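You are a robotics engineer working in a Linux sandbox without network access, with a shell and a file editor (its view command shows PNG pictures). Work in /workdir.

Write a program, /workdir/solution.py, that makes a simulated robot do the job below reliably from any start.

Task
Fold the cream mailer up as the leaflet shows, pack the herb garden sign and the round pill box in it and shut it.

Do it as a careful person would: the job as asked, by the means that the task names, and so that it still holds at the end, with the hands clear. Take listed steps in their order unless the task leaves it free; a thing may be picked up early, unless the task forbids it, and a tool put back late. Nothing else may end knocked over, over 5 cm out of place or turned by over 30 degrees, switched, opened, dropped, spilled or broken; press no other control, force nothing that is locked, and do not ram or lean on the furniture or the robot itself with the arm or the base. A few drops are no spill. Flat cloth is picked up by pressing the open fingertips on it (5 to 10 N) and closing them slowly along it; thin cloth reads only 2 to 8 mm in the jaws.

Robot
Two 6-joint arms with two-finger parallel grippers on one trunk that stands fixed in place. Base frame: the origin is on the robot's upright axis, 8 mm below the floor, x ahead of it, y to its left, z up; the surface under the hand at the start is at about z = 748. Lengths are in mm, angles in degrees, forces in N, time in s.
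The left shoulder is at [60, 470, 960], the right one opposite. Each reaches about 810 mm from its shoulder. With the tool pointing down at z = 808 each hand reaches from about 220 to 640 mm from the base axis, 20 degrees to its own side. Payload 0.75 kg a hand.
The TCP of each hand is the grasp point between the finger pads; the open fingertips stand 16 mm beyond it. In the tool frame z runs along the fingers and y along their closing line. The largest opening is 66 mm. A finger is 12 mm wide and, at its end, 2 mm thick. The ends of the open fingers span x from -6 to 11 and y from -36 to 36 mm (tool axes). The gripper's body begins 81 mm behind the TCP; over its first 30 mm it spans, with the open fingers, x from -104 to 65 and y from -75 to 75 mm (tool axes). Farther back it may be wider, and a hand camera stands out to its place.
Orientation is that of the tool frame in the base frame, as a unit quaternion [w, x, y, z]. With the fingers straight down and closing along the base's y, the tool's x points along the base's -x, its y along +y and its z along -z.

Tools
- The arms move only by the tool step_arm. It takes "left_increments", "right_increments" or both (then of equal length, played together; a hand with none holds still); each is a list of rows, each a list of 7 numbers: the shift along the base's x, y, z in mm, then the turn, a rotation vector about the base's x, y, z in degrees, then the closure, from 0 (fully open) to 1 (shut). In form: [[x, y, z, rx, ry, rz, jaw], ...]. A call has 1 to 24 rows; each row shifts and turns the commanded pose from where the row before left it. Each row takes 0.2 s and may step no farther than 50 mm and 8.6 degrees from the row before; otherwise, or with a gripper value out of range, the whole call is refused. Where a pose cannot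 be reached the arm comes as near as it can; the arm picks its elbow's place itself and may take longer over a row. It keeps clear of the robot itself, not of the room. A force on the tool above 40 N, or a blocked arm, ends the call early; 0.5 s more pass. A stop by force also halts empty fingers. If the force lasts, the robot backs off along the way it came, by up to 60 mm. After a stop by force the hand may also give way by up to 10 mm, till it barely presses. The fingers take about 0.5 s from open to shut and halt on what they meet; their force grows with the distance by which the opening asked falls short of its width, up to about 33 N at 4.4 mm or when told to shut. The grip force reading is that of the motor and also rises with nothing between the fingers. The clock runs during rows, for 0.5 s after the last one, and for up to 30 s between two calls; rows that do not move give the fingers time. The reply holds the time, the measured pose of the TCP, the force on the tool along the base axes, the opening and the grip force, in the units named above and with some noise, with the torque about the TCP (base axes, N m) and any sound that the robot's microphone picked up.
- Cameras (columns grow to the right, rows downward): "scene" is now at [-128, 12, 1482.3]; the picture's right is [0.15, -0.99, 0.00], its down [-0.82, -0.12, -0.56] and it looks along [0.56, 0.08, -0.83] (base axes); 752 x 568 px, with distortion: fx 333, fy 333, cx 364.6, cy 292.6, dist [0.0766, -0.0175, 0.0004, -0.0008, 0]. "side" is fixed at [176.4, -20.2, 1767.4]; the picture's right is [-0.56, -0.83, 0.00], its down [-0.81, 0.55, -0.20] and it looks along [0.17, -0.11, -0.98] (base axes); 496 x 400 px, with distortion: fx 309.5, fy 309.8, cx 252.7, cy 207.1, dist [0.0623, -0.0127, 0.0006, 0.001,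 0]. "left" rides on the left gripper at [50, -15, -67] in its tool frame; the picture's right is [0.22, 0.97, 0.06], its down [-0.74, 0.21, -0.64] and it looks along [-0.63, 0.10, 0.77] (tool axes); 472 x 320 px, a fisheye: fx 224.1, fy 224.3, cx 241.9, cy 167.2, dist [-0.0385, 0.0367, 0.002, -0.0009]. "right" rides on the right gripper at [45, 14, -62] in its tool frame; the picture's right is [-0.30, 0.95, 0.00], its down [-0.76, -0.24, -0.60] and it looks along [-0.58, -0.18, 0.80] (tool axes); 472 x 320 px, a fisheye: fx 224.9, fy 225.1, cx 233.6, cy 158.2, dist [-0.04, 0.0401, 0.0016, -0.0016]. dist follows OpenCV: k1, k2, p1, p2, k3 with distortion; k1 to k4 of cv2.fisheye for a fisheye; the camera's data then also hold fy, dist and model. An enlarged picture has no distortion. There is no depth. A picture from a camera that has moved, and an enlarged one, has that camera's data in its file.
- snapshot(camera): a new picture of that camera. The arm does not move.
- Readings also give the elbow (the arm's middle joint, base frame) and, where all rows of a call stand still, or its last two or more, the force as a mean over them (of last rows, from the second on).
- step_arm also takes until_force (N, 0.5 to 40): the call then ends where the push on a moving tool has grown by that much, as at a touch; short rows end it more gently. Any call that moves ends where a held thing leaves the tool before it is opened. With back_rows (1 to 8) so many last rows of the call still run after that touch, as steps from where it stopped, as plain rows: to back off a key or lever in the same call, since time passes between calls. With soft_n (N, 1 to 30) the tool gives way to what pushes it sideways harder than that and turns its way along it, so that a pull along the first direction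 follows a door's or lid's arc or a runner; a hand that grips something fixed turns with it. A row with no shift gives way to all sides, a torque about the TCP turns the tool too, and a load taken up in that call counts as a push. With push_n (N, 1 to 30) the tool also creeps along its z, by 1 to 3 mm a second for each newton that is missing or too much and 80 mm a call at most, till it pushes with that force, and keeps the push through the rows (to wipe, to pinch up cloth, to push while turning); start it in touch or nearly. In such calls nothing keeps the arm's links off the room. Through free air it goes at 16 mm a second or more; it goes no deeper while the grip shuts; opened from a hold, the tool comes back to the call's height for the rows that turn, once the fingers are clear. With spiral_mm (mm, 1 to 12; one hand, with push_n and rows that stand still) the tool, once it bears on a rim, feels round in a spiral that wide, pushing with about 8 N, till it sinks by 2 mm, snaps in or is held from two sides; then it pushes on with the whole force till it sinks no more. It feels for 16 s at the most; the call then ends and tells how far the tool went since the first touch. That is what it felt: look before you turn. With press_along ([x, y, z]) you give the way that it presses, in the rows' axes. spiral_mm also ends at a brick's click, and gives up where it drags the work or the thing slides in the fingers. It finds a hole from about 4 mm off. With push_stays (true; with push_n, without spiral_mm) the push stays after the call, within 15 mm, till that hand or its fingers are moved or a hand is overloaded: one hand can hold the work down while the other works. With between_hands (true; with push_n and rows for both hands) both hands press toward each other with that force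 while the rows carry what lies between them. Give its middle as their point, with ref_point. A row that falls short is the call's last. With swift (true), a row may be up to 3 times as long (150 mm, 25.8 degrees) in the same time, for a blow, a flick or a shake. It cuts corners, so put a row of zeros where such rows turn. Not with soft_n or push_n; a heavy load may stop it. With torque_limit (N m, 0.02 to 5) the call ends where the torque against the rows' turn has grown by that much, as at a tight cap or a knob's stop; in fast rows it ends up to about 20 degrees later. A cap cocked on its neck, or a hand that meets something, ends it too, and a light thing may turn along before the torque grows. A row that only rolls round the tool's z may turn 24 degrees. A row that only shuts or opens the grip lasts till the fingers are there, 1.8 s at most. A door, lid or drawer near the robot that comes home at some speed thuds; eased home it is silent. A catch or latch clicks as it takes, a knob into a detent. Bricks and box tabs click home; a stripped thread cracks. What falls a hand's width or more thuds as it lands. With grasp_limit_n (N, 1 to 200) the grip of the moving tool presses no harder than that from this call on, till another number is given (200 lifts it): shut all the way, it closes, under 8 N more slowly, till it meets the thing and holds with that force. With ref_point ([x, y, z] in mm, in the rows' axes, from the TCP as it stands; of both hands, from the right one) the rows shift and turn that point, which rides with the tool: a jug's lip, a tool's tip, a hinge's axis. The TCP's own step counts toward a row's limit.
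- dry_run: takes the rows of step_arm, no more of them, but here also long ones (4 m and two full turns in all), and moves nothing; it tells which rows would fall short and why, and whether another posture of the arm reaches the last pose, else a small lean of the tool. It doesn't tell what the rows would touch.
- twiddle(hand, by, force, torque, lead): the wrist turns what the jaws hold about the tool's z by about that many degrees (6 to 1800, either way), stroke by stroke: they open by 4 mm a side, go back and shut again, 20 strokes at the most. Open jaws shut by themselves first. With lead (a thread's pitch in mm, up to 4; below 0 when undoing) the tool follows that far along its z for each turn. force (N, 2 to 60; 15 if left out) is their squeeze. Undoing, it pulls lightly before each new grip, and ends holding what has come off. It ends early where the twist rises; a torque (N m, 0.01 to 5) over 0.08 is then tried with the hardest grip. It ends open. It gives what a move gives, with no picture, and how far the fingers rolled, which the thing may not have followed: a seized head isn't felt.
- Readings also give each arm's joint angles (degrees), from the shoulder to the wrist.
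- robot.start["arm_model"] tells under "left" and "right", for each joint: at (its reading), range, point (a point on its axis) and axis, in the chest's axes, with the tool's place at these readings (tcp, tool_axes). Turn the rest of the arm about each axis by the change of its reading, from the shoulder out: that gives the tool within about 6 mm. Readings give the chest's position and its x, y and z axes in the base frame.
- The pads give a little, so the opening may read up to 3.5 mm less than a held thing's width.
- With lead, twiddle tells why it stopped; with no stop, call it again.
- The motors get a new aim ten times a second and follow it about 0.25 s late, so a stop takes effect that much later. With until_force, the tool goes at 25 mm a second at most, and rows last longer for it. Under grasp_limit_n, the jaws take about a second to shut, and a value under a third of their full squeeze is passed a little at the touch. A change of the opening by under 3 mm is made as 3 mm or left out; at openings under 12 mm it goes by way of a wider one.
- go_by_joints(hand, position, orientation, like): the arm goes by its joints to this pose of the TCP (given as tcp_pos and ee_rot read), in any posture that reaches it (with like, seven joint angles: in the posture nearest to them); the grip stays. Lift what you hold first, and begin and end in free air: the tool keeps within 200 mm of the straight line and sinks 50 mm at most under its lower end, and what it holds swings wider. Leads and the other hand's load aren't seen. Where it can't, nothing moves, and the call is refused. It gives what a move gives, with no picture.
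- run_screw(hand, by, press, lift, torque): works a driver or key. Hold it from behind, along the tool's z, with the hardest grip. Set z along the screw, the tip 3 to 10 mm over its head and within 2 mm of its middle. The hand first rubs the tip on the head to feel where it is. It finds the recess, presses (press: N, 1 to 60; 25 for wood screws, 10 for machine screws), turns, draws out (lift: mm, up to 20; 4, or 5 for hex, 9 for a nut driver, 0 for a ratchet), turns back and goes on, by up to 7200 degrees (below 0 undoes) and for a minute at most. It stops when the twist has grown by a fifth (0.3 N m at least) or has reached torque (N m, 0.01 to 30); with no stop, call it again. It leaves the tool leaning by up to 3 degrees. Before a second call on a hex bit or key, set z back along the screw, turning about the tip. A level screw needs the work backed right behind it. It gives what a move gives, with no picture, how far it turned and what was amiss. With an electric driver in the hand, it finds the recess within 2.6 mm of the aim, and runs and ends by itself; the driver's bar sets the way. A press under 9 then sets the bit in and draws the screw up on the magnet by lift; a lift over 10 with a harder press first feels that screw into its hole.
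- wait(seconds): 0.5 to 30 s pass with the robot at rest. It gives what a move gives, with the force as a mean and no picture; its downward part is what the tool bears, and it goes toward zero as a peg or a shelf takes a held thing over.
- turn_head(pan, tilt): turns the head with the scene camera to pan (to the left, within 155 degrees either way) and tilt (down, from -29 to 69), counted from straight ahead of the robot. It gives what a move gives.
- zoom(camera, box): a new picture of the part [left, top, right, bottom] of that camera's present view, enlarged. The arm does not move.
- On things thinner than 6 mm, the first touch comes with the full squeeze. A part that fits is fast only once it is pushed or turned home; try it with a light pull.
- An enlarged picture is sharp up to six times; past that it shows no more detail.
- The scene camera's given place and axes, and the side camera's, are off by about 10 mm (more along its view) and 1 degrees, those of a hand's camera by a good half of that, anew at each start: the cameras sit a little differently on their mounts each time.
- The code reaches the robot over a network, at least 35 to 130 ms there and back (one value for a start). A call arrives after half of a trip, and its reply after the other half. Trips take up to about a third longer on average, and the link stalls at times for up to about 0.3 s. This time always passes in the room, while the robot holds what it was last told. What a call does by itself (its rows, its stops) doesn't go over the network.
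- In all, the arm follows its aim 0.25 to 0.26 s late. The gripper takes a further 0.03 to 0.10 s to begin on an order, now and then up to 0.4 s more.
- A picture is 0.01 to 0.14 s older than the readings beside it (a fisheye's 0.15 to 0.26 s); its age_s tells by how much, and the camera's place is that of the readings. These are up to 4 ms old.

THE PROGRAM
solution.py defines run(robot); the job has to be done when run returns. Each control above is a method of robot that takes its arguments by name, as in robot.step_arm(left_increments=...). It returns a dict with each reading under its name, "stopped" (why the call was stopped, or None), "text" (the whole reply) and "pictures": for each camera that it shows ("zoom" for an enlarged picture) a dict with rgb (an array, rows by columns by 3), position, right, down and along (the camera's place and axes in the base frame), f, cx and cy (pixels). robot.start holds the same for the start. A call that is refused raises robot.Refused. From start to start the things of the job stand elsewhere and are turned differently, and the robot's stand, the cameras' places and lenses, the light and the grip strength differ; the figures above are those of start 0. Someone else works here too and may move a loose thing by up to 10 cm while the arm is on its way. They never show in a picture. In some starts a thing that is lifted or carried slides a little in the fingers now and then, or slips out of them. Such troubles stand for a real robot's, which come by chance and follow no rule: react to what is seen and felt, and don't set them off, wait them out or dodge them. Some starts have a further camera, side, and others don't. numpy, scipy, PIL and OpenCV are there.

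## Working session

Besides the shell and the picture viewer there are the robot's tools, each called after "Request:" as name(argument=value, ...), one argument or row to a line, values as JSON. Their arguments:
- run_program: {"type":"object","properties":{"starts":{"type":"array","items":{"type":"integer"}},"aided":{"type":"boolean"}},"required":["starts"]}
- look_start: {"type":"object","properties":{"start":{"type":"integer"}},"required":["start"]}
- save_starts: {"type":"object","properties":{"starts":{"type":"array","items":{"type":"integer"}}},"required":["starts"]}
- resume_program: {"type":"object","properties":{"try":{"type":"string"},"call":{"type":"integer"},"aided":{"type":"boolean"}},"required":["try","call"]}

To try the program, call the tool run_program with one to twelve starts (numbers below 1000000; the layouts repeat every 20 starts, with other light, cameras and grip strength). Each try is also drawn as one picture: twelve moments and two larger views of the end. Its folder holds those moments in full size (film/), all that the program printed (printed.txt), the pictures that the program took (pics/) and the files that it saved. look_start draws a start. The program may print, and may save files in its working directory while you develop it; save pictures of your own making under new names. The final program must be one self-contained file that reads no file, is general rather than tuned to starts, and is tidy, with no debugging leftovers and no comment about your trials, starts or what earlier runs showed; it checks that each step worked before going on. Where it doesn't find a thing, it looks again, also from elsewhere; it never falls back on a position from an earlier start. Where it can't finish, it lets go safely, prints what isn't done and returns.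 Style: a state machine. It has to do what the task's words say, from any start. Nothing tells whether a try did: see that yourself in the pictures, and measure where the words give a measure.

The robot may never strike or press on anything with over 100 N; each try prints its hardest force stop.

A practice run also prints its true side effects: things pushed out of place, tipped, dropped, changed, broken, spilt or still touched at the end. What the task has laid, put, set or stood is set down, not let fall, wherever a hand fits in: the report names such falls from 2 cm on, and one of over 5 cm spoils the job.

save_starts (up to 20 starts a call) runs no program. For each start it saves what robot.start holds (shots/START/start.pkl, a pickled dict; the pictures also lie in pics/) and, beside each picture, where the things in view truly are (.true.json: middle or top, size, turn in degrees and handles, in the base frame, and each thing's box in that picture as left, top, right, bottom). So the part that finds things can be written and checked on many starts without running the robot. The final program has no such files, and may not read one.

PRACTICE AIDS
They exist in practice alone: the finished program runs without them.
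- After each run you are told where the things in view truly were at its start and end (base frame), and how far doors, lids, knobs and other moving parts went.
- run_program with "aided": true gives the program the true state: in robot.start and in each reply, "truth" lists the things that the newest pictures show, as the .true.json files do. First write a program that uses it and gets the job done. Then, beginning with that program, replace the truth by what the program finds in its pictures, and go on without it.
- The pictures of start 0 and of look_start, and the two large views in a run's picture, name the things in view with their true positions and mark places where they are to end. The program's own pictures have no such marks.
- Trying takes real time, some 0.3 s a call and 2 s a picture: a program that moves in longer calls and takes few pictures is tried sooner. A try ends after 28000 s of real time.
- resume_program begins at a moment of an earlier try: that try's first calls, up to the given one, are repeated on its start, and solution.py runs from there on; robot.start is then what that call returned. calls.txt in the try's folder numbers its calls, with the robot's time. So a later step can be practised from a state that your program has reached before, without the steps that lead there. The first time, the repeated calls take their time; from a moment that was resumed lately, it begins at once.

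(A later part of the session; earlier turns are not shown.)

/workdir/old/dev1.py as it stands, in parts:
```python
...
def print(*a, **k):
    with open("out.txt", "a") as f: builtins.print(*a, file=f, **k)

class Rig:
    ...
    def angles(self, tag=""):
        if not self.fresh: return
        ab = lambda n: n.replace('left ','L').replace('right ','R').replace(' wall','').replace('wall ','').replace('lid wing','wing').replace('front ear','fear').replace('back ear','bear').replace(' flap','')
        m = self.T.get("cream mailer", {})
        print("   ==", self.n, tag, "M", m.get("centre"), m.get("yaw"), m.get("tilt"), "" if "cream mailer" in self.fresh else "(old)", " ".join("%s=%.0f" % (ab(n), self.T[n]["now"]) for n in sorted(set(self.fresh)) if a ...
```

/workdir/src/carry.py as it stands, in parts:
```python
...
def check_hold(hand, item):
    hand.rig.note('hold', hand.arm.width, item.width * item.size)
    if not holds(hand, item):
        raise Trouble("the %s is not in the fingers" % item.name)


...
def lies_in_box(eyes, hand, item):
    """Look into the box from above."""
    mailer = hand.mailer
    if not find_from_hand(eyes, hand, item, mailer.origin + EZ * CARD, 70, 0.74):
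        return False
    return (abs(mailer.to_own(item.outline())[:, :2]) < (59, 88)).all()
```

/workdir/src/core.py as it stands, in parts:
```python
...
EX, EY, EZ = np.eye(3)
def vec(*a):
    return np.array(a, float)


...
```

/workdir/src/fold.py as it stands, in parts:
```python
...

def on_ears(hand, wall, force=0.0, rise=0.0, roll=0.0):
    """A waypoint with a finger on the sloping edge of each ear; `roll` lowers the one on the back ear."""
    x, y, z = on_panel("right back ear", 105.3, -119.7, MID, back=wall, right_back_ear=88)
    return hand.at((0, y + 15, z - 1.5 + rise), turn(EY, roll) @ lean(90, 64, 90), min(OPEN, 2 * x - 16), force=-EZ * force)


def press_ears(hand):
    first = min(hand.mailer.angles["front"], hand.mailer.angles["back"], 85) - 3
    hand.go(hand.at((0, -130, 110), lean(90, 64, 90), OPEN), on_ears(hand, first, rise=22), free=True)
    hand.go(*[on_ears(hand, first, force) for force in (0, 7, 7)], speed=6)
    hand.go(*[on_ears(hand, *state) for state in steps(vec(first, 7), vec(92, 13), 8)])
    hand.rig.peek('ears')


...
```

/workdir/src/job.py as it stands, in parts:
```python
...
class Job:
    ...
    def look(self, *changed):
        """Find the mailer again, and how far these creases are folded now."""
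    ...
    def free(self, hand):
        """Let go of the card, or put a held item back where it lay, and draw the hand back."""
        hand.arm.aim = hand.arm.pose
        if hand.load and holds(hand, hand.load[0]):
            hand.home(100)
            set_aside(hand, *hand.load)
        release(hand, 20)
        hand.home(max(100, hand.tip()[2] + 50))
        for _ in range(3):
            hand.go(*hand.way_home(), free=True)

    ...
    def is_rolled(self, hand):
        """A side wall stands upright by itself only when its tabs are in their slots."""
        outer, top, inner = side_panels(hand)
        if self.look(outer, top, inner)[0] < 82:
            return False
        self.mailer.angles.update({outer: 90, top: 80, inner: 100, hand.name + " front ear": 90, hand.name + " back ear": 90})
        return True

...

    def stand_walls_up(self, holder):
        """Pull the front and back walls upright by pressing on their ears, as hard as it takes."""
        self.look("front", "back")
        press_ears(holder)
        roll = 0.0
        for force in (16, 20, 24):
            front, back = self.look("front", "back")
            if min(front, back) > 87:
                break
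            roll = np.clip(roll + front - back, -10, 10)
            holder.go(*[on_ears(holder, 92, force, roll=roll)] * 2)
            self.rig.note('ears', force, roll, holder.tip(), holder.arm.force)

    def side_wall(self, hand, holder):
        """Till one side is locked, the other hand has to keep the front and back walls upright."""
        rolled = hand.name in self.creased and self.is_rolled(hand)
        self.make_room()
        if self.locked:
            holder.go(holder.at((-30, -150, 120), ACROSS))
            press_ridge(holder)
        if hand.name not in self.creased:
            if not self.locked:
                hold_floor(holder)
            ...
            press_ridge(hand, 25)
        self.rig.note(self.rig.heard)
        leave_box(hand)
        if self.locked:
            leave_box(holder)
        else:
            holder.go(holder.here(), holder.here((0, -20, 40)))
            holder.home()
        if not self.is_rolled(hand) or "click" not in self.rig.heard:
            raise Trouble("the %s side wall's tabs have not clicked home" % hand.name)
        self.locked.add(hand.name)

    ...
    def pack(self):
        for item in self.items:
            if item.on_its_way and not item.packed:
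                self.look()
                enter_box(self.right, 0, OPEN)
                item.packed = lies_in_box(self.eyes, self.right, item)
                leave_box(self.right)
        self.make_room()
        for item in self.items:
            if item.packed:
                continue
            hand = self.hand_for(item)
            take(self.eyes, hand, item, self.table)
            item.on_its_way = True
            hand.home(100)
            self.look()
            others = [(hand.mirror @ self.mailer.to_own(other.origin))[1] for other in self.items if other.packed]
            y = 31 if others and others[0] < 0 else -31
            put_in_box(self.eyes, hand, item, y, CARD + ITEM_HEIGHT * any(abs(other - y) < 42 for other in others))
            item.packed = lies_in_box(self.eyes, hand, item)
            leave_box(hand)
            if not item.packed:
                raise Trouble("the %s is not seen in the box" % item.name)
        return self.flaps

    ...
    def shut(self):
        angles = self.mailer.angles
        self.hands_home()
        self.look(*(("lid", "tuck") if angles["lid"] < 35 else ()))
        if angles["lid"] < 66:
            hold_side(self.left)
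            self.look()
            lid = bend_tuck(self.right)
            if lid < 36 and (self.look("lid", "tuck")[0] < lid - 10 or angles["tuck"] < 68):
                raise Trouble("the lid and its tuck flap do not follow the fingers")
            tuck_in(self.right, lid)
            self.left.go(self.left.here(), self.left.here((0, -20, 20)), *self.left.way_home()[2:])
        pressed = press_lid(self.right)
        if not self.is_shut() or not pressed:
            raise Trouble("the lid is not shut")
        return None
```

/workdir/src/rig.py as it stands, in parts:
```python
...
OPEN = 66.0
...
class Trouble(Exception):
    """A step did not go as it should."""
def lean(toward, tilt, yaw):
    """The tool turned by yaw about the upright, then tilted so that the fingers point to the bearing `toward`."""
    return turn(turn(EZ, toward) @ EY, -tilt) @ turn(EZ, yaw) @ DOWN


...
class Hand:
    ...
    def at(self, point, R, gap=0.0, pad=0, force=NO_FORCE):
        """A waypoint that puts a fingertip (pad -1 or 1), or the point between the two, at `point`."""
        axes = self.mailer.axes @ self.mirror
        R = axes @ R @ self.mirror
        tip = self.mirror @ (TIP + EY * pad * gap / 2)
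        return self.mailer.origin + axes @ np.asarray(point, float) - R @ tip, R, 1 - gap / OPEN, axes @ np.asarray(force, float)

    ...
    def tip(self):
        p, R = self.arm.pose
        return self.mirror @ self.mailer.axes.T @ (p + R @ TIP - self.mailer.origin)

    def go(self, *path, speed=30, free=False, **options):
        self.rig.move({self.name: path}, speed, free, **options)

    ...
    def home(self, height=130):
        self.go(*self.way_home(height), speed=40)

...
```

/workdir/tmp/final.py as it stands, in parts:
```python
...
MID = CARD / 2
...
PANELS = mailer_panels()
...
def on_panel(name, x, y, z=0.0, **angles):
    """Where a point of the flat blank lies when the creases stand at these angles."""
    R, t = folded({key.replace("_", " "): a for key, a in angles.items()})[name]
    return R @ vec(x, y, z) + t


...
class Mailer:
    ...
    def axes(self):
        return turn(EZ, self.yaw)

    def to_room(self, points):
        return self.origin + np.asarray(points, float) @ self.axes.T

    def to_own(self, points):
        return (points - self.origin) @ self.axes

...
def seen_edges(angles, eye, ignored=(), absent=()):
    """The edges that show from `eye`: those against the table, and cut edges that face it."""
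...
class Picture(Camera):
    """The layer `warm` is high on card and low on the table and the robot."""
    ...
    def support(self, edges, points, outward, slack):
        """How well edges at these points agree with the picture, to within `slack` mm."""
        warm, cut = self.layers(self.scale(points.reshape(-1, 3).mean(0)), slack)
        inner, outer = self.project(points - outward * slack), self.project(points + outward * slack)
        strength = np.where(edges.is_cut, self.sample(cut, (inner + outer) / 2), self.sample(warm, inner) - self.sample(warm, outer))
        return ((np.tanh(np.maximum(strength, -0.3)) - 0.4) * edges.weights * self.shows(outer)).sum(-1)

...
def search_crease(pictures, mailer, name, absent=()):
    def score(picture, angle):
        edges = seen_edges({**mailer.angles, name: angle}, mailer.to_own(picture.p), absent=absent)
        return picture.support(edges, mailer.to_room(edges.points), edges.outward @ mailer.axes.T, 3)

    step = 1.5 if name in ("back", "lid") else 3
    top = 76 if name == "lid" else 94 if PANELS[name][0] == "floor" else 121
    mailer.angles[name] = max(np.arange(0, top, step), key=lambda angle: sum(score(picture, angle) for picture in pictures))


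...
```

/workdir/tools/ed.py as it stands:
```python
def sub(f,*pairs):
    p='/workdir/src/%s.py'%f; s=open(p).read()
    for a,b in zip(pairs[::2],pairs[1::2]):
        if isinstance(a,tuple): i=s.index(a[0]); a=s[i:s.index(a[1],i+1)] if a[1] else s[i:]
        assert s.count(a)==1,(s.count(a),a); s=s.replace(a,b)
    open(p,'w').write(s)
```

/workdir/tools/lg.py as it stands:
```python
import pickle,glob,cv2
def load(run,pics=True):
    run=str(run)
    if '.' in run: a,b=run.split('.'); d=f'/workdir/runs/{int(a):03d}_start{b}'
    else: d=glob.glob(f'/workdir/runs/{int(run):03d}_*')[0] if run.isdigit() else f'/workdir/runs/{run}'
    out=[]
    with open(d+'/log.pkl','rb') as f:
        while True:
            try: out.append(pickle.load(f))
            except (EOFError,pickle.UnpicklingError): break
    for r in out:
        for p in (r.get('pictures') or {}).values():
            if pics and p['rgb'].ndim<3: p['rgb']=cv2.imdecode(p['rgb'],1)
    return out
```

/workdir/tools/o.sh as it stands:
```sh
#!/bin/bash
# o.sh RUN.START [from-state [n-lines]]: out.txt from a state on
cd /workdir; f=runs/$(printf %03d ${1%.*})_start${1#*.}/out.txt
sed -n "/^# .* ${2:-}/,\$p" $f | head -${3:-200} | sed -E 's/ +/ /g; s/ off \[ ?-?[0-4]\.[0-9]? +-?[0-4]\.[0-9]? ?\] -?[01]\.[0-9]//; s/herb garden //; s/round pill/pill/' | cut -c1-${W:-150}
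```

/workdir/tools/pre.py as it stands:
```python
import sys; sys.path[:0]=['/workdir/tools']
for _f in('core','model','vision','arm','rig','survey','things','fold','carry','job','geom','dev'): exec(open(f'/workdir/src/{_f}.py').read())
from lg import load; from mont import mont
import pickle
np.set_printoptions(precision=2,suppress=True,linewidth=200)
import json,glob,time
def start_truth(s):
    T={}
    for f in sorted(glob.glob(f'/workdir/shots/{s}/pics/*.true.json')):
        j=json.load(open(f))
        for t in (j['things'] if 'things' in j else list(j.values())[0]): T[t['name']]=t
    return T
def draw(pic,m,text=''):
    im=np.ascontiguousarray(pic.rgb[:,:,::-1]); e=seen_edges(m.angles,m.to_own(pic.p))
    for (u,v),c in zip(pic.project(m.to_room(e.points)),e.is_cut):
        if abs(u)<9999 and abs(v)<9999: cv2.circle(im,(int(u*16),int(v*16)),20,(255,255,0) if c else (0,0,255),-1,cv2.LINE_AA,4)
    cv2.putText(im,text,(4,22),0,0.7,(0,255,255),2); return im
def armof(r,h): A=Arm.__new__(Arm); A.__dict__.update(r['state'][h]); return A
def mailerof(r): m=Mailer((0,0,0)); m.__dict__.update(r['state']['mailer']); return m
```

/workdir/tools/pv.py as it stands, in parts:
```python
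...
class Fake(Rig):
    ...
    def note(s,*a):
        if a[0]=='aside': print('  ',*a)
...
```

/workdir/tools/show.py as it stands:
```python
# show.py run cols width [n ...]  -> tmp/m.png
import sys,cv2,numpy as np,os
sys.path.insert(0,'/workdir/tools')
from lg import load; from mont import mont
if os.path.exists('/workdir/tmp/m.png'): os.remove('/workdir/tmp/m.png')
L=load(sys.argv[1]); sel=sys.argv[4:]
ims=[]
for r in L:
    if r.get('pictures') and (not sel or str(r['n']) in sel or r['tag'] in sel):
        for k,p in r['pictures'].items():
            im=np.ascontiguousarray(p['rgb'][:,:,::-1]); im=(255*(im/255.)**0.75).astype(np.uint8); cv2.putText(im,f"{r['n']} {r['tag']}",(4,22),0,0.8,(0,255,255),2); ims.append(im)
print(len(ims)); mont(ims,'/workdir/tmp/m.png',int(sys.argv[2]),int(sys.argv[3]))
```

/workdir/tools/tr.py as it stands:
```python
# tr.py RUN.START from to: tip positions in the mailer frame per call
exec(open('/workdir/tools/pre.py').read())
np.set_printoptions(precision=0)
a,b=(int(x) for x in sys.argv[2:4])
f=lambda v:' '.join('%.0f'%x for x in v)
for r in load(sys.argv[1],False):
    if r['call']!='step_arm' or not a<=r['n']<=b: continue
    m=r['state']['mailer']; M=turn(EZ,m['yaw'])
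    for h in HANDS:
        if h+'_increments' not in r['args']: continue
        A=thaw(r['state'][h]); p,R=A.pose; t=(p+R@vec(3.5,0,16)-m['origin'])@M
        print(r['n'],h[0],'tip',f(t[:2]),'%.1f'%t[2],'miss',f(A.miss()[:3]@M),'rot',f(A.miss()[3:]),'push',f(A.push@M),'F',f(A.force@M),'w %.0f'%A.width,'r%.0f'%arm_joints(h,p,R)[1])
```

```bash
cd /workdir; tools/o.sh 74.127 left_side 60; python3 tools/tr.py 74.122 390 398; python3 tools/show.py 74.122 3 600 384 396 411
```

```text
# 290 t=433 left_side
 look 294 0.60 [402.4 -30. ] 0 
 == 298 ridge back=88 Rinner=88 Rtop=92
 look 299 0.54 [402.8 -28.5] 0 Louter=-0 Linner=2/0
 == 304 lift Louter=2 Ltop=17 Linner=49 Rinner=86 Rtop=94
 look 306 0.54 [402.7 -28.4] 0 Louter=-0 Linner=27/22
 308 l miss [8.6 5.5 3.3] F [-3. 6.4 5.5] w 0.0
 == 309 under Lbear=85 Louter=52 Lfear=84
 == 311 raise Lbear=90 Louter=90 Lfear=90
 look 313 0.60 [402.9 -28.6] 0 Louter=42 Linner=33/22
 == 317 clamp Lbear=87 Louter=70 Linner=7 Lfear=87
 == 319 crease Louter=4 Ltop=101 Linner=4 Lfear=84
 look 322 0.52 [402.8 -28.4] 1 Louter=28 Ltop=38/50 Linner=32/14
 look 323 0.54 [402.6 -28.3] 1 front=86 back=89 Linner=32/14
 == 326 raise Louter=69 Ltop=81 Linner=28 Lfear=87
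 . 328 upright 2.5 [ -6.9 -67.4 58.6]
 == 329 over Lbear=90 Louter=90 Ltop=70 Lfear=90
 == 331 low Ltop=98 Linner=56
 == 334 pinch TILT 1 Ltop=71 Linner=109
 . 335 stroke 12 17.8 15.9 8.3
 . 336 stroke 17 17.77 20.5 8.5
 . 337 stroke 22 17.67 24.0 8.5
 . 338 stroke 27 16.76 26.4 8.5
 == 339 press Ltop=80 Linner=100
 == 342 up Linner=99 front=89
 . 344 wring 8 [ -7.1 -84.6 44.7] [-2.7 4.2 12.2] 9.5
 == 345 wring Ltop=88 Linner=92
 . 346 wring 14 [ -7. -85.1 44.1] [-4.4 4.4 11.5] 11.1
 == 347 wring Ltop=94 Linner=86
 . 348 wring 20 [ -6.8 -85.8 43.4] [-3.5 3.3 10.4] 13.3
 == 349 wring 
 == 352 up 
 . 354 wring 8 [ -6.7 -84.4 45.1] [-4. 3.8 12.5] 9.5
 == 355 wring 
 . 356 wring 14 [ -6.6 -84.8 44.7] [-3.2 4.3 12.3] 11.1
 == 357 wring 
 . 358 wring 20 [ -6.5 -85.3 43.8] [-2.4 3.9 12.2] 13.1
 == 359 wring 
 == 364 ridge 
 . 364 []
 look 369 0.58 [402. -27.4] 1 Louter=90 Ltop=44/93 Linner=63/86
TROUBLE the left side wall's tabs have not clicked home
 == 370 trouble back=89
# 380 t=552 left_side
 look 381 0.56 [401.9 -27.5] 1 Louter=90 Ltop=73/93 Linner=118/86
 look 385 0.57 [402. -27.5] 1 
 == 389 ridge 
 look 390 0.58 [402. -27.5] 1 front=89 back=90
 == 394 ridge 
 . 394 []
 look 399 0.64 [401.6 -27.4] 0 Louter=90 Ltop=78/93 Linner=114/86
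TROUBLE the left side wall's tabs have not clicked home
 == 400 trouble 
# 410 t=598 left_side
 look 411 0.63 [401.6 -27.4] 1 Louter=90 Ltop=78/93 Linner=114/86
 look 415 0.64 [401.6 -27.5] 1 
 == 419 ridge 
 look 420 0.54 [402.5 -26.1] 1 front=89 back=90
 == 424 ridge 
 . 424 []
391 r tip -107 -351 5.5 miss -0 1 1 rot 0 -0 -0 push 0 0 0 F -0 -1 0 w 66 r269
392 r tip -107 -351 4.7 miss -0 1 -0 rot 0 -0 0 push 0 0 0 F -0 -1 1 w 52 r268
393 r tip -110 -353 29.3 miss -3 -1 -1 rot -1 0 -0 push 0 0 0 F 0 -0 -3 w 52 r268
394 r tip -84 -323 113.2 miss -63 -68 -38 rot -0 26 -8 push 0 0 0 F 1 -0 -0 w 12 r306
395 r tip -24 -249 148.9 miss -2 -1 -1 rot -0 1 -0 push 0 0 0 F -2 -2 1 w 0 r364
397 r tip -4 -32 94.3 miss -1 -1 -1 rot -0 0 0 push 0 0 0 F -3 -3 -0 w 0 r497
3
```

View /workdir/tmp/m.png

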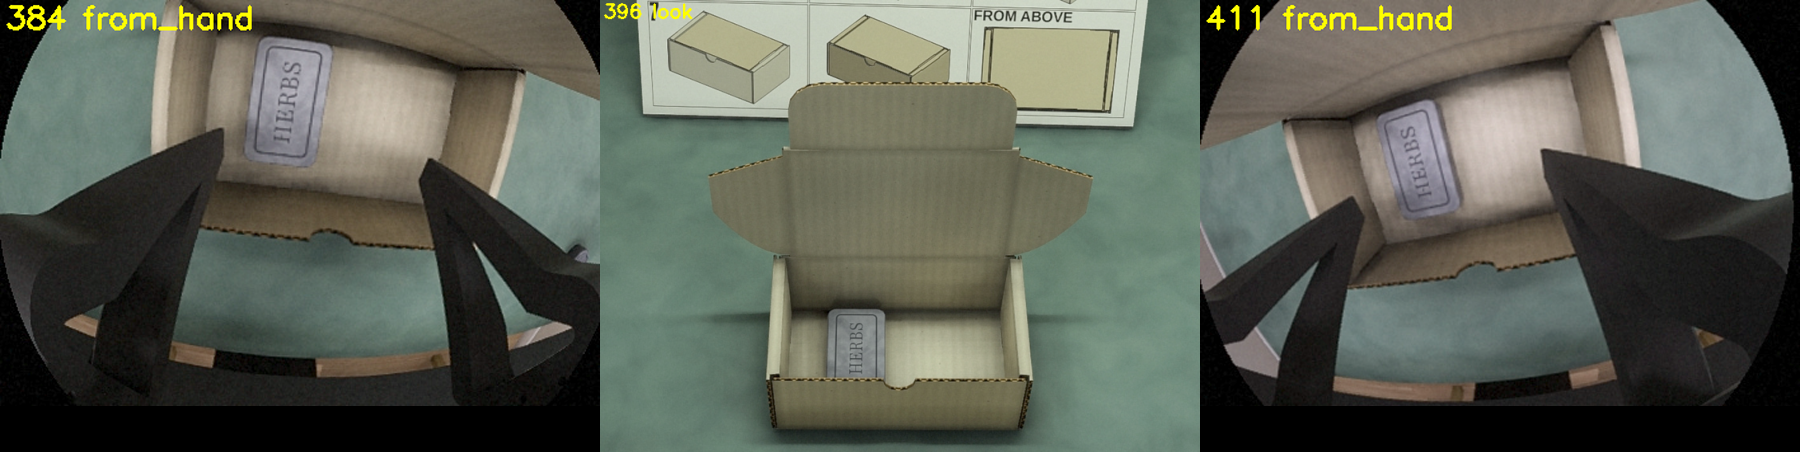

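```bash
cd /workdir && cat > tmp/hd.py <<'EOF'
import sys; sys.path[:0]=['/workdir/tools']
from lg import load
for s in sys.argv[1:]:
    L=load(s,False); print(s,[(r['n'],r['tag'],l[6:].strip()) for r in L if 'text' in r for l in r['text'].split('\n') if 'heard' in l or 'sound' in l])
EOF
python3 tmp/hd.py 74.{127,14,15,104,113,121,122,123}; tools/o.sh 74.127 right_side 60 | sed -n 14,42p; for s in 104 121 14; do tools/o.sh 74.$s shut 14; done; tools/o.sh 74.123 survey 14
```

```text
74.127 [(282, 'stroke_down', 'click, click')]
74.14 [(287, 'wring', 'click, click'), (342, 'stroke_down', 'click, click')]
74.15 [(271, 'stroke_down', 'click, click'), (325, 'stroke_down', 'click, click')]
74.104 [(262, 'stroke_down', 'click, click'), (318, 'stroke_down', 'click, click')]
74.113 [(268, 'stroke_down', 'click, click'), (322, 'stroke_down', 'click, click')]
74.121 [(267, 'stroke_down', 'click, click'), (320, 'stroke_down', 'click, click')]
74.122 [(278, 'stroke_down', 'click, click'), (333, 'stroke_down', 'click, click')]
74.123 [(325, 'stroke_down', 'click, click'), (378, 'stroke_down', 'click, click')]
 == 263 ears Lbear=90 back=86 Lfear=86 front=85
 look 264 0.60 [401.8 -29.5] 0 front=85 back=87
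 . 265 ears 16 -2.03 [ 0.2 -71.9 51.6] [ 2.1 -1.6 11.9]
 look 266 0.57 [403.2 -27.9] 1 off [-5.1 1. ] -1.0 TILT 1 front=85 back=85
 . 267 ears 20 -2.06 [ -0.4 -71.3 51.5] [ 0.2 -1. 17.3]
 look 268 0.54 [403.6 -27.5] 1 off [-5.6 0.6] -1.2 TILT 2 front=86 back=85
 . 269 ears 24 -1.91 [ -0.6 -71.7 51.1] [ 1.6 -1.3 20.4]
 look 270 0.52 [403.9 -27.2] 1 off [-5.9 0.3] -1.4 TILT 2 front=86 back=86
 == 273 raise off [-5.9 0.3] -1.4 Lbear=83 Lfear=80 Rinner=27 Rbear=87 Rtop=76 Router=75 Rfear=88
 . 275 upright 2.5 [ -7.4 -69.5 57. ]
 == 276 over off [-5.9 0.3] -1.4 Rbear=90 Rtop=70 Router=90 Rfear=90
 == 278 low off [-5.9 0.3] -0.4 Rinner=53 Rtop=98
 == 281 pinch off [-5.9 -0.7] -1.4 TILT 2 Rinner=109 Rtop=71
 !! 282 stroke_down ['heard: click, click']
 . 282 stroke 12 17.09 15.9 9.2
 == 283 press off [-5.9 -0.7] -1.4 Lbear=80 Lfear=77 Rinner=99 Rtop=81
 . 285 ['click', 'click']
 look 290 0.61 [402.4 -29.9] 0 Router=90 Rtop=47/81 Rinner=99
# 290 t=433 left_side
 look 294 0.60 [402.4 -30. ] 0 
 == 298 ridge back=88 Rinner=88 Rtop=92
 look 299 0.54 [402.8 -28.5] 0 Louter=-0 Linner=2/0
 == 304 lift Louter=2 Ltop=17 Linner=49 Rinner=86 Rtop=94
 look 306 0.54 [402.7 -28.4] 0 Louter=-0 Linner=27/22
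 308 l miss [8.6 5.5 3.3] F [-3. 6.4 5.5] w 0.0
 == 309 under Lbear=85 Louter=52 Lfear=84
 == 311 raise Lbear=90 Louter=90 Lfear=90
 look 313 0.60 [402.9 -28.6] 0 Louter=42 Linner=33/22
 == 317 clamp Lbear=87 Louter=70 Linner=7 Lfear=87
# 412 t=613 shut
 look 414 0.60 [394.1 -26.7] -3 off [-6.1 0.3] -0.0 lid=1 tuck=60
 look 417 0.60 [394. -26.7] -3 off [-6.1 0.4] -0.1 
 == 420 roof off [-6.1 0.4] -0.1 back=91 lid=22 tuck=108
 look 422 0.48 [393. -27.8] -4 off [-6.1 1.4] -0.3 lid=35/30 tuck=8/112
TROUBLE the lid and its tuck flap do not follow the fingers
 == 423 trouble off [-6.1 1.4] -0.3 
# 433 t=642 shut
 look 435 0.42 [391.5 -28.6] -2 off [-5.5 0.4] 0.2 
 look 438 0.43 [391.7 -29. ] -2 off [-5.7 0.8] 0.4 lid=35/12 tuck=8/63
 == 441 roof off [-5.7 0.8] 0.4 lid=44 tuck=105
 == 444 entry off [-5.7 0.8] 0.4 lid=54 tuck=114
 == 446 in off [-5.7 0.8] 0.4 lid=67
 == 449 down off [-5.7 0.8] 0.4 lid=91 tuck=88
# 414 t=631 shut
 look 416 0.54 [398.9 -28.6] -1 lid=0 tuck=61
 look 419 0.52 [399.1 -28.8] -1 
 == 422 roof back=91 lid=22 tuck=106
 look 424 0.48 [397.9 -29.4] -2 lid=33/29 tuck=9/109
TROUBLE the lid and its tuck flap do not follow the fingers
 == 425 trouble 
# 435 t=660 shut
 look 437 0.60 [396.7 -29.9] -1 lid=15 tuck=62
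 look 440 0.59 [397. -30.1] -1 
 == 443 roof lid=32 tuck=103
 == 446 entry lid=50 tuck=113
 == 448 in lid=64
 == 451 down off [-13. -2.2] -2.0 lid=91 tuck=88
# 436 t=661 shut
 look 438 0.60 [402.3 -22.4] -0 off [ 6.7 -4.6] 0.0 lid=1 tuck=60
 look 441 0.57 [402.5 -22.5] 0 off [ 6.5 -4.5] -0.0 
 == 444 roof off [ 6.5 -4.5] -0.0 back=91 lid=18 tuck=105
 look 446 0.45 [401.3 -23.7] -1 off [ 5.7 -4.2] -0.1 lid=33/28 tuck=11/111
TROUBLE the lid and its tuck flap do not follow the fingers
 == 447 trouble off [ 5.7 -4.2] -0.1 
# 457 t=690 shut
 look 459 0.62 [400.5 -24.5] -1 off [ 6.6 -4.3] 0.3 lid=15 tuck=61
 look 462 0.58 [400.7 -24.8] -1 off [ 6.4 -4. ] 0.2 
 == 465 roof off [ 6.4 -4. ] 0.2 lid=33 tuck=103
 == 468 entry off [ 6.4 -4. ] 0.2 lid=53 tuck=113
 == 470 in off [ 6.4 -4. ] 0.2 lid=66
 == 473 down off [ 4.4 -5.1] -0.8 lid=91 tuck=88
# 0 t=0 survey
 . 15 drop 9.88
 . 21 drop 3.59
 . 24 drop 3.65
 . 27 drop 7.09
 . 30 drop 4.26
 . 36 left [ 0.2 0.4 -0. ]
TROUBLE the right hand's camera does not see enough to calibrate the arm
 == 37 trouble off [-39.1 -10.9] -4.6 
# 47 t=56 survey
 . 81 left [0. 0.4 0.4]
 . 81 right [ 0.2 -0.8 0.4]
 . 81 calibrated [0.7 0.8 0.6 0.7 0.5 0.4 0.7 0.8 0.5 0.7 0.9 0.8 0.7 0.3 0.3 0.4 0.4 0.6 0.6 0.5] [378.5 66.9 740.8] 12.24
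 look 83 0.67 [378.4 67. ] 12 
```

```bash
cd /workdir
cat > tmp/tk.py <<'EOF'
exec(open('/workdir/tools/pre.py').read())
np.set_printoptions(precision=0)
for d in sorted(glob.glob('runs/07[34]_start*')+glob.glob('runs/067_start*')):
    run=int(d[5:8]); s=int(d.split('start')[1]); L=load(f'{run}.{s}',False)
    for i,r in enumerate(L):
        if r['call']=='zoom' and r['tag']=='look' and L[i-1]['tag']=='bend_tuck':
            pic=r['pictures']['zoom']; pic['rgb']=cv2.imdecode(pic['rgb'],1); P=Picture(pic); sc=r['state']['job']['eyes']['scene']; P.p,P.R=sc['p'],sc['R']
            m=mailerof(L[i+1])
            def score(a):
                e=seen_edges({**m.angles,'tuck':a},m.to_own(P.p)); return P.support(e,m.to_room(e.points),e.outward@m.axes.T,3)
            S=np.array([score(a) for a in range(0,121,3)]); S-=S.max()
            print(f'{run}.{s}'.ljust(7),'lid %.0f'%m.angles['lid'],'best>=45:',45+3*S[15:].argmax(),' '.join('%3.0f'%S[k:k+3].max() for k in range(0,41,3)))
EOF
python3 tmp/tk.py; for d in runs/074_*; do echo -n "$(basename $d): "; grep -A7 "== [0-9]* ears" $d/out.txt | grep -oE "(TILT [0-9] )?front=[0-9/]+ back=[0-9/]+|ears [0-9]+ [-0-9.]+ \[[^]]*\]" | tr '\n' '|' ; echo; done
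```

```text
67.0    lid 33 best>=45: 78 -16  -2  -3  -5  -6  -8  -8  -8   0  -0  -0  -0  -0  -0
67.1    lid 32 best>=45: 75 -23  -4  -4  -5 -10  -9  -9  -8   0  -1  -1  -1  -1  -1
67.10   lid 35 best>=45: 120  -2  -2  -5  -7  -9  -8  -8  -0  -0  -0  -0  -0  -0   0
67.5    lid 32 best>=45: 81 -37  -5  -8  -7 -12 -13 -13 -11  -0   0  -1  -1  -1  -1
67.6    lid 36 best>=45: 72  -3  -2  -3  -5  -8  -9  -8  -7   0  -0  -0  -0  -0  -0
73.12   lid 32 best>=45: 81 -35  -5  -6  -6 -11 -12 -10  -9  -0   0  -1  -2  -2  -2
73.13   lid 30 best>=45: 78 -31  -3  -5  -4  -6  -9  -9  -9   0  -0  -0  -0  -0  -0
73.16   lid 34 best>=45: 72  -6  -2  -4  -6  -8  -9  -8  -8   0  -0  -0  -0  -0  -0
73.17   lid 34 best>=45: 72  -3  -2  -3  -6  -7  -9  -9  -8   0  -0  -0  -0  -0  -0
74.104  lid 35 best>=45: 72  -5  -1  -3  -4  -6  -9  -9  -8   0  -0  -0  -0  -0  -0
74.113  lid 32 best>=45: 75 -24  -5  -5  -6 -10 -10  -9  -7   0  -0  -2  -2  -1  -1
74.121  lid 33 best>=45: 72  -9   0  -3  -5  -7  -9  -9  -8  -0  -0  -0  -1  -0  -0
74.122  lid 31 best>=45: 102 -32  -2  -5  -5  -8 -10  -8  -8  -1  -0  -0   0  -0  -0
74.123  lid 28 best>=45: 87 -37  -4  -6  -4  -7  -9  -9  -9  -1   0  -0  -1  -1  -0
74.14   lid 33 best>=45: 99 -28  -3  -4  -4  -8 -10  -8  -8  -0  -0  -0   0  -0  -0
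74.15   lid 31 best>=45: 78 -31  -3  -5  -6 -11 -11 -10  -8   0  -1  -1  -1  -1  -1
074_start104: front=89 back=87|front=89 back=87|
074_start113: front=90 back=88|front=90 back=88|
074_start121: front=88 back=86|front=87 back=87|front=88 back=87|
074_start122: front=90 back=87|front=89 back=87|front=89 back=87|
074_start123: front=88 back=86|front=87 back=87|ears 16 -0.13 [  0.2 -71.3  51.9]|front=87 back=87|ears 20 0.17 [  0.2 -71.4  51.8]|front=87 back=87|ears 24 0.78 [  0.1 -71.3  51.4]|front=87 back=87|
074_start127: front=85 back=87|ears 16 -2.03 [  0.2 -71.9  51.6]|TILT 1 front=85 back=85|ears 20 -2.06 [ -0.4 -71.3  51.5]|TILT 2 front=86 back=85|ears 24 -1.91 [ -0.6 -71.7  51.1]|TILT 2 front=86 back=86|
074_start14: front=84 back=81|front=84 back=83/81|ears 16 1.11 [ -0.6 -68.8  51.9]|front=84 back=83/82|ears 20 1.31 [ -0.5 -68.6  51.8]|front=84 back=83|ears 24 1.5 [ -0.6 -68.7  51.6]|front=84 back=84/82|
074_start15: front=85 back=87|front=85 back=86|ears 16 -1.02 [  0.6 -70.8  52.4]|front=85 back=86|ears 20 -2.36 [  0.8 -71.4  52.2]|TILT 1 front=86 back=86|ears 24 -2.38 [  0.9 -71.2  52. ]|front=86 back=86|
```

```bash
cd /workdir && cat > tmp/e.py <<'EOF'
exec(open('tools/ed.py').read())
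sub('vision','''    mailer.angles[name] = max(np.arange(0, top, step),''','''    least = 45 if name == "tuck" and mailer.angles[name] >= 50 else 0
    mailer.angles[name] = max(np.arange(least, top, step),''')
sub('fold',('def on_ears(','def press_ears'),'''def on_ears(hand, wall, force=0.0, rise=0.0, front=0.0, back=0.0):
    """A waypoint with a finger on the sloping edge of each ear; `front` and `back` draw these fingers farther in."""
    x, y, z = on_panel("right back ear", 105.3, -119.7, MID, back=wall, right_back_ear=88)
    return hand.at(((front - back) / 2, y + 15, z - 1.5 + rise), lean(90, 64, 90), min(OPEN, 2 * x - 16) - front - back, force=-EZ * force)


''')
sub('job',('    def stand_walls_up','    def side_wall'),'''    def stand_walls_up(self, holder):
        """Pull the front and back walls upright: press on their ears and draw these together."""
        self.look("front", "back")
        press_ears(holder)
        drawn = np.zeros(2)
        for _ in range(3):
            walls = vec(*self.look("front", "back"))
            if walls.min() > 87:
                break
            drawn += np.clip(90 - walls, 0, 6)
            holder.go(*[on_ears(holder, 92, 16, 0, *drawn)] * 3)
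            self.rig.note('ears', drawn, holder.tip(), holder.arm.force, holder.arm.width)

''',
'''if not self.is_rolled(hand) or "click" not in self.rig.heard:''','''if not self.is_rolled(hand) or not (rolled or "click" in self.rig.heard):''',
'''        """Till one side is locked, the other hand has to keep the front and back walls upright."""''',
'''        """Till one side is locked, the other hand keeps the front and back walls upright. Without a click, a wall is pressed home twice."""''',
'''            item.on_its_way = True
            hand.home(100)
''','''            hand.home(100)
            check_hold(hand, item)
            item.on_its_way = True
''',
'''item.packed = lies_in_box(self.eyes, self.right, item)''','''item.packed = lies_in_box(self.eyes, self.right, item, self.items)''',
'''item.packed = lies_in_box(self.eyes, hand, item)''','''item.packed = lies_in_box(self.eyes, hand, item, self.items)''',
'''                raise Trouble("the lid and its tuck''','''                angles.update({"lid": 0, "tuck": 60})
                raise Trouble("the lid and its tuck''')
EOF
python3 tmp/e.py; grep -hE "^ +\. [0-9]+ (herb|round)" runs/074_*/out.txt | awk '{print $3,$6,$7}' | sort | uniq -c | tr '\n' ';'; echo; grep -h -A1 "== [0-9]* placed" runs/074_*/out.txt | grep -E "True|False"; python3 - <<'EOF'
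exec(open('/workdir/tools/pre.py').read())
for w in (65,70,80,85,92,100): print(w,on_panel("right back ear", 105.3, -119.7, MID, back=w, right_back_ear=88))
print(PANELS['right back ear'])
EOF
```

```text
      1 herb True 0.84;      2 herb True 0.93;      5 herb True 0.94;      4 herb True 0.95;      2 herb True 0.96;      1 herb True 0.97;      2 herb True 0.98;     11 herb True 0.99;     20 herb True 1.0;      1 round True 0.74;      1 round True 0.87;      1 round True 0.9;      2 round True 0.91;      1 round True 0.92;      1 round True 0.95;      2 round True 0.98;      5 round True 0.99;     20 round True 1.0;
    . 346 herb garden sign True 0.98 [391.6 -55.8 745.7] -1.11 1.0
    . 364 round pill box True 0.99 [397.5   5.5 745.7] 0.0 1.03
    . 350 herb garden sign True 0.96 [413.6 -57.2 732.7] 1.73 0.95
    . 368 round pill box True 0.99 [408.4   4.9 732.7] -0.0 0.96
    . 348 herb garden sign True 0.99 [397.1 -57.6 747.7] -0.16 0.97
    . 366 round pill box True 0.98 [398.1   2.1 747.7] 0.0 0.99
    . 384 herb garden sign True 0.99 [409.6  -3.  738.1] -0.88 0.95
    . 406 herb garden sign True 0.96 [421.5 -54.3 743.6] -0.83 1.02
    . 424 round pill box True 0.99 [425.7   9.1 743.6] -0.0 1.01
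    . 370 herb garden sign True 0.97 [406.8 -53.  734.6] -0.04 1.0
    . 388 round pill box True 1.0 [409.2  10.7 734.6] -0.0 0.94
    . 353 herb garden sign True 0.95 [410.9 -57.1 737.9] -1.18 1.02
    . 371 round pill box True 0.98 [410.5   2.2 737.9] -0.0 0.99
65 [ 44.25 -86.21  62.55]
70 [ 38.96 -86.21  61.47]
80 [ 28.76 -86.21  57.94]
85 [ 23.92 -86.21  55.53]
92 [ 17.55 -86.21  51.46]
100 [ 10.94 -86.21  45.9 ]
('back', array([  0. , -85. ,   1.4]), array([-1., -0., -0.]), array([[  57.5,  -85. ],
       [  57.5, -130. ],
       [  61.5, -134. ],
       [  97. , -134. ],
       [ 111.2, -109.3],
       [ 112.7,  -85. ]]))
```

```bash
cd /workdir && cat > tmp/e.py <<'EOF'
exec(open('tools/ed.py').read())
sub('job','self.right, item, self.items)','self.right, item)','hand, item, self.items)','hand, item)','drawn += np.clip(90 - walls, 0, 6)','drawn = np.minimum(drawn + np.clip(90 - walls, 0, 6), 9)')
sub('carry','70, 0.74)','70, 0.85)')
EOF
python3 tmp/e.py; cat tools/mk.py; tools/o.sh 74.14 right_side 60 | sed -n 10,32p; tools/o.sh 67.1 | grep -B2 -A3 "left the tool" | grep -A3 -B2 -E "take|home"
```

```text
# mk.py first stop tries [run [call]]  -> solution.py running states first.. until `stop` (resuming from that run's mark)
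import sys,pickle,base64,zlib,os
sys.path.insert(0,'/workdir/tools'); from lg import load
s=''.join(open('/workdir/src/'+f+'.py').read() for f in('core','model','vision','arm','rig','survey','things','fold','carry','job','geom','dev'))
s+='\nFIRST,LAST,TRIES=%r,%r,%s\n'%tuple(sys.argv[1:4])
if len(sys.argv)>4:
    L=load(sys.argv[4],False)
    st=([r for r in L if r['n']==int(sys.argv[5])][-1] if len(sys.argv)>5 else [r for r in L if r['call']=='mark' and r['tag']==sys.argv[1]][0])['state']; print('resume call',st['n'])
    s+='\nimport base64,zlib\nSTATE=pickle.loads(zlib.decompress(base64.b64decode(%r)))\n'%base64.b64encode(zlib.compress(pickle.dumps(st)))
else: s+='\nSTATE=None\n'
if os.environ.get('X'): s+=open(os.environ['X']).read()
compile(s,'solution.py','exec'); open('/workdir/solution.py','w').write(s)
 == 249 clamp off [ 6.2 -4.8] 0.2 Rinner=6 Rtop=5 Router=70
 == 251 crease off [ 6.2 -4.8] 0.2 Rinner=11 Rtop=96 Router=2
 look 254 0.49 [403.8 -22.4] 2 off [ 6. -4.8] 0.1 Router=31/29 Rtop=33/48
 look 257 0.69 [403.9 -22.9] 2 off [ 6. -4.3] 0.2 front=65 back=68/65
 == 261 ears off [ 6. -4.3] 0.2 front=84 back=81
 look 262 0.63 [404.1 -23.1] 2 off [ 5.8 -4.1] 0.2 front=84 back=83/81
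 . 263 ears 16 1.11 [ -0.6 -68.8 51.9] [-3.6 4.4 20. ]
 look 264 0.63 [404. -23.] 2 off [ 5.9 -4.1] 0.3 front=84 back=83/82
 . 265 ears 20 1.31 [ -0.5 -68.6 51.8] [-2.7 1.8 21.6]
 look 266 0.63 [404. -23.] 2 off [ 5.8 -4.2] 0.2 front=84 back=83
 . 267 ears 24 1.5 [ -0.6 -68.7 51.6] [-1.7 1. 23.7]
 look 268 0.64 [404.1 -23. ] 2 off [ 5.8 -4.2] 0.2 front=84 back=84/82
 == 271 raise off [ 5.8 -4.2] 0.2 Rinner=19 Rtop=82 Router=75 Rfear=87 Rbear=86
 . 273 upright 2.5 [ -7.2 -68.6 57.4]
 == 274 over off [ 5.8 -4.2] 0.2 Rtop=77 Router=91 Rfear=93 Rbear=92
 == 276 low off [ 5.8 -4.2] 0.2 Rinner=67 Rtop=85 Rfear=89 Rbear=89
 == 279 pinch off [ 5.7 -5.2] -0.8 TILT 1 Rinner=110 Rtop=70
 . 280 stroke 12 14.52 13.8 9.2
 . 281 stroke 17 12.03 13.0 9.2
 == 282 press off [ 5.7 -5.2] -0.8 Rinner=104 Rtop=77
 == 285 up off [ 5.7 -5.2] -0.8 
 !! 287 wring ['heard: click, click']
 . 287 wring 8 [ -8.9 -86.9 42.8] [-4.4 -4.3 11.8] 9.4
 . 326 hold 44.2 44.08
 . 327 hold 44.2 44.08
 !! 328 home ['stopped in row 6 (right hand): the held thing left the tool; the commanded pose is now the measured one']
 look 330 0.58 [400.6 -25.1] 1 
 . 331 hold 0.0 44.08
TROUBLE the sign is not in the fingers
```

```bash
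cd /workdir && python3 tools/mk.py right_side left_side 2 74.14
```

```text
resume call 224
```

Request:
resume_program(
  try="runs/074_start14",
  call=224,
  aided=true,
)

```text
start 14: the program ran to its end; ended at 415 s after 61 calls; force stops 0; side effects: none; picture: runs/075_start14/film.png
truly, at the start (base frame, mm): cream mailer middle [339.0, 142.0, 734.0], turned -93.0 degrees; herb garden sign middle [334.0, -219.0, 740.0], turned -175.0 degrees; cream mailer inside top [343.0, 142.0, 735.0], turned -93.0 degrees; round pill box middle [245.0, 439.0, 741.0], turned 33.0 degrees; cream mailer left inner wall middle [348.0, 328.0, 734.0], turned to 0.0 degrees (shut 90.0, open 0.0); cream mailer left wall top middle [347.0, 295.0, 734.0], turned to 0.0 degrees (shut 90.0, open 0.0); cream mailer left outer wall middle [345.0, 261.0, 734.0], turned to -0.0 degrees (shut 90.0, open 0.0); cream mailer right inner wall middle [330.0, -43.0, 734.0], turned to 0.0 degrees (shut 90.0, open 0.0); cream mailer right wall top middle [332.0, -10.0, 734.0], turned to 0.0 degrees (shut 90.0, open 0.0); cream mailer right outer wall middle [333.0, 24.0, 734.0], turned to -0.0 degrees (shut 90.0, open 0.0); cream mailer left back ear middle [427.0, 247.0, 734.0], turned to 0.0 degrees (shut 90.0, open 0.0); cream mailer right front ear middle [251.0, 38.0, 734.0], turned to -0.0 degrees (shut 90.0, open 0.0); cream mailer left front ear middle [261.0, 255.0, 734.0], turned to -0.0 degrees (shut 90.0, open 0.0); cream mailer right back ear middle [417.0, 30.0, 734.0], turned to 0.0 degrees (shut 90.0, open 0.0); cream mailer left lid wing middle [512.0, 234.0, 734.0], turned to 0.0 degrees (shut 90.0, open 0.0); cream mailer front wall middle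 [255.0, 147.0, 734.0], turned to 0.0 degrees (shut 90.0, open 0.0)
truly, at the end (base frame, mm): cream mailer middle [410.0, -27.0, 734.0], turned -89.0 degrees; herb garden sign middle [298.0, -412.0, 740.0], turned -175.0 degrees; cream mailer inside top [414.0, -27.0, 735.0], turned -89.0 degrees; round pill box middle [245.0, 439.0, 741.0], turned 33.0 degrees; cream mailer left inner wall middle [405.0, 159.0, 735.0], turned to 0.2 degrees (shut 90.0, open 0.0); cream mailer left lid wing middle [467.0, 74.0, 848.0], turned to 0.0 degrees (shut 90.0, open 0.0); cream mailer right lid wing middle [472.0, -125.0, 848.0], turned to 0.8 degrees (shut 90.0, open 0.0); cream mailer left wall top middle [406.0, 126.0, 735.0], turned to 0.2 degrees (shut 90.0, open 0.0); cream mailer right wall top middle [412.0, -112.0, 796.0], turned to 81.1 degrees (shut 90.0, open 0.0); cream mailer left outer wall middle [407.0, 92.0, 734.0], turned to 0.7 degrees (shut 90.0, open 0.0); cream mailer left front ear middle [377.0, 60.0, 763.0], turned to 81.9 degrees (shut 90.0, open 0.0); cream mailer right outer wall middle [412.0, -116.0, 765.0], turned to 89.6 degrees (shut 90.0, open 0.0); cream mailer right front ear middle [382.0, -113.0, 763.0], turned to 89.5 degrees (shut 90.0, open 0.0); cream mailer left back ear middle [439.0, 61.0, 764.0], turned to 84.4 degrees (shut 90.0, open 0.0); cream mailer right inner wall middle [412.0, -109.0, 766.0], turned to 98.1 degrees (shut 90.0, open 0.0); cream mailer right back ear middle [444.0, -112.0, 764.0], turned to 89.5 degrees (shut 90.0, open 0.0)
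truly, parts that move: cream mailer left inner wall turns from 90 (shut) to 0 (open) degrees: 0 at the start, 0 to 2.6 on the way, 0.2 at the end; cream mailer left wall top turns from 90 (shut) to 0 (open) degrees: 0 at the start, -0.3 to 1.7 on the way, 0.2 at the end; cream mailer left outer wall turns from 90 (shut) to 0 (open) degrees: -0 at the start, -5.8 to 2.7 on the way, 0.7 at the end; cream mailer right inner wall turns from 90 (shut) to 0 (open) degrees: 0 at the start, 0 to 109.4 on the way, 98.1 at the end; cream mailer right wall top turns from 90 (shut) to 0 (open) degrees: 0 at the start, -0.1 to 99 on the way, 81.1 at the end; cream mailer right outer wall turns from 90 (shut) to 0 (open) degrees: -0 at the start, -0 to 94.2 on the way, 89.6 at the end; cream mailer left back ear turns from 90 (shut) to 0 (open) degrees: 0 at the start, -9.1 to 166.8 on the way, 84.4 at the end; cream mailer right front ear turns from 90 (shut) to 0 (open) degrees: -0 at the start, -5.4 to 162.9 on the way, 89.5 at the end
```

```bash
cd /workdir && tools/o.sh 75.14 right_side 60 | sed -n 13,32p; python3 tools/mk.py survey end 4
```

```text
 look 257 0.68 [403.8 -22.8] 2 off [ 6.1 -4.4] -0.7 front=65 back=68/65
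 == 261 ears off [ 6.1 -4.4] -0.7 front=85 back=82
 look 262 0.63 [404. -23.] 2 off [ 5.9 -4.2] -0.7 front=84 back=83
 . 263 ears [5.5 6. ] [ -0. -70.5 47.3] [ 0.5 1.6 16.3] 5.0
 look 264 0.62 [404. -22.9] 2 off [ 5.9 -4.3] -0.7 front=89 back=88
 look 265 0.62 [403.9 -22.9] 2 off [ 5.9 -4.3] -0.7 front=89 back=88
 == 268 raise off [ 5.9 -4.3] -0.7 Rinner=19 Rtop=85 Router=72 Rfear=88 Rbear=87
 . 270 upright 2.5 [ -7.6 -69. 57.8]
 == 271 over off [ 5.9 -4.3] 0.3 Rtop=78 Router=90 Rfear=90 Rbear=90
 == 273 low off [ 5.9 -4.3] 0.3 Rinner=54 Rtop=99
 == 276 pinch off [ 5.9 -4.3] -0.7 TILT 2 Rinner=109 Rtop=71 Lfear=84
 !! 277 stroke_down ['heard: click, click']
 . 277 stroke 12 17.82 13.9 9.2
 == 278 press off [ 5.9 -4.3] -0.7 Rinner=99 Rtop=81 Lfear=82
 . 280 ['click', 'click']
 look 285 0.68 [403.7 -22.9] 2 off [ 6.2 -4.3] -0.7 Router=90 Rtop=3/81 Rinner=119/98
# 285 t=414 left_side
```

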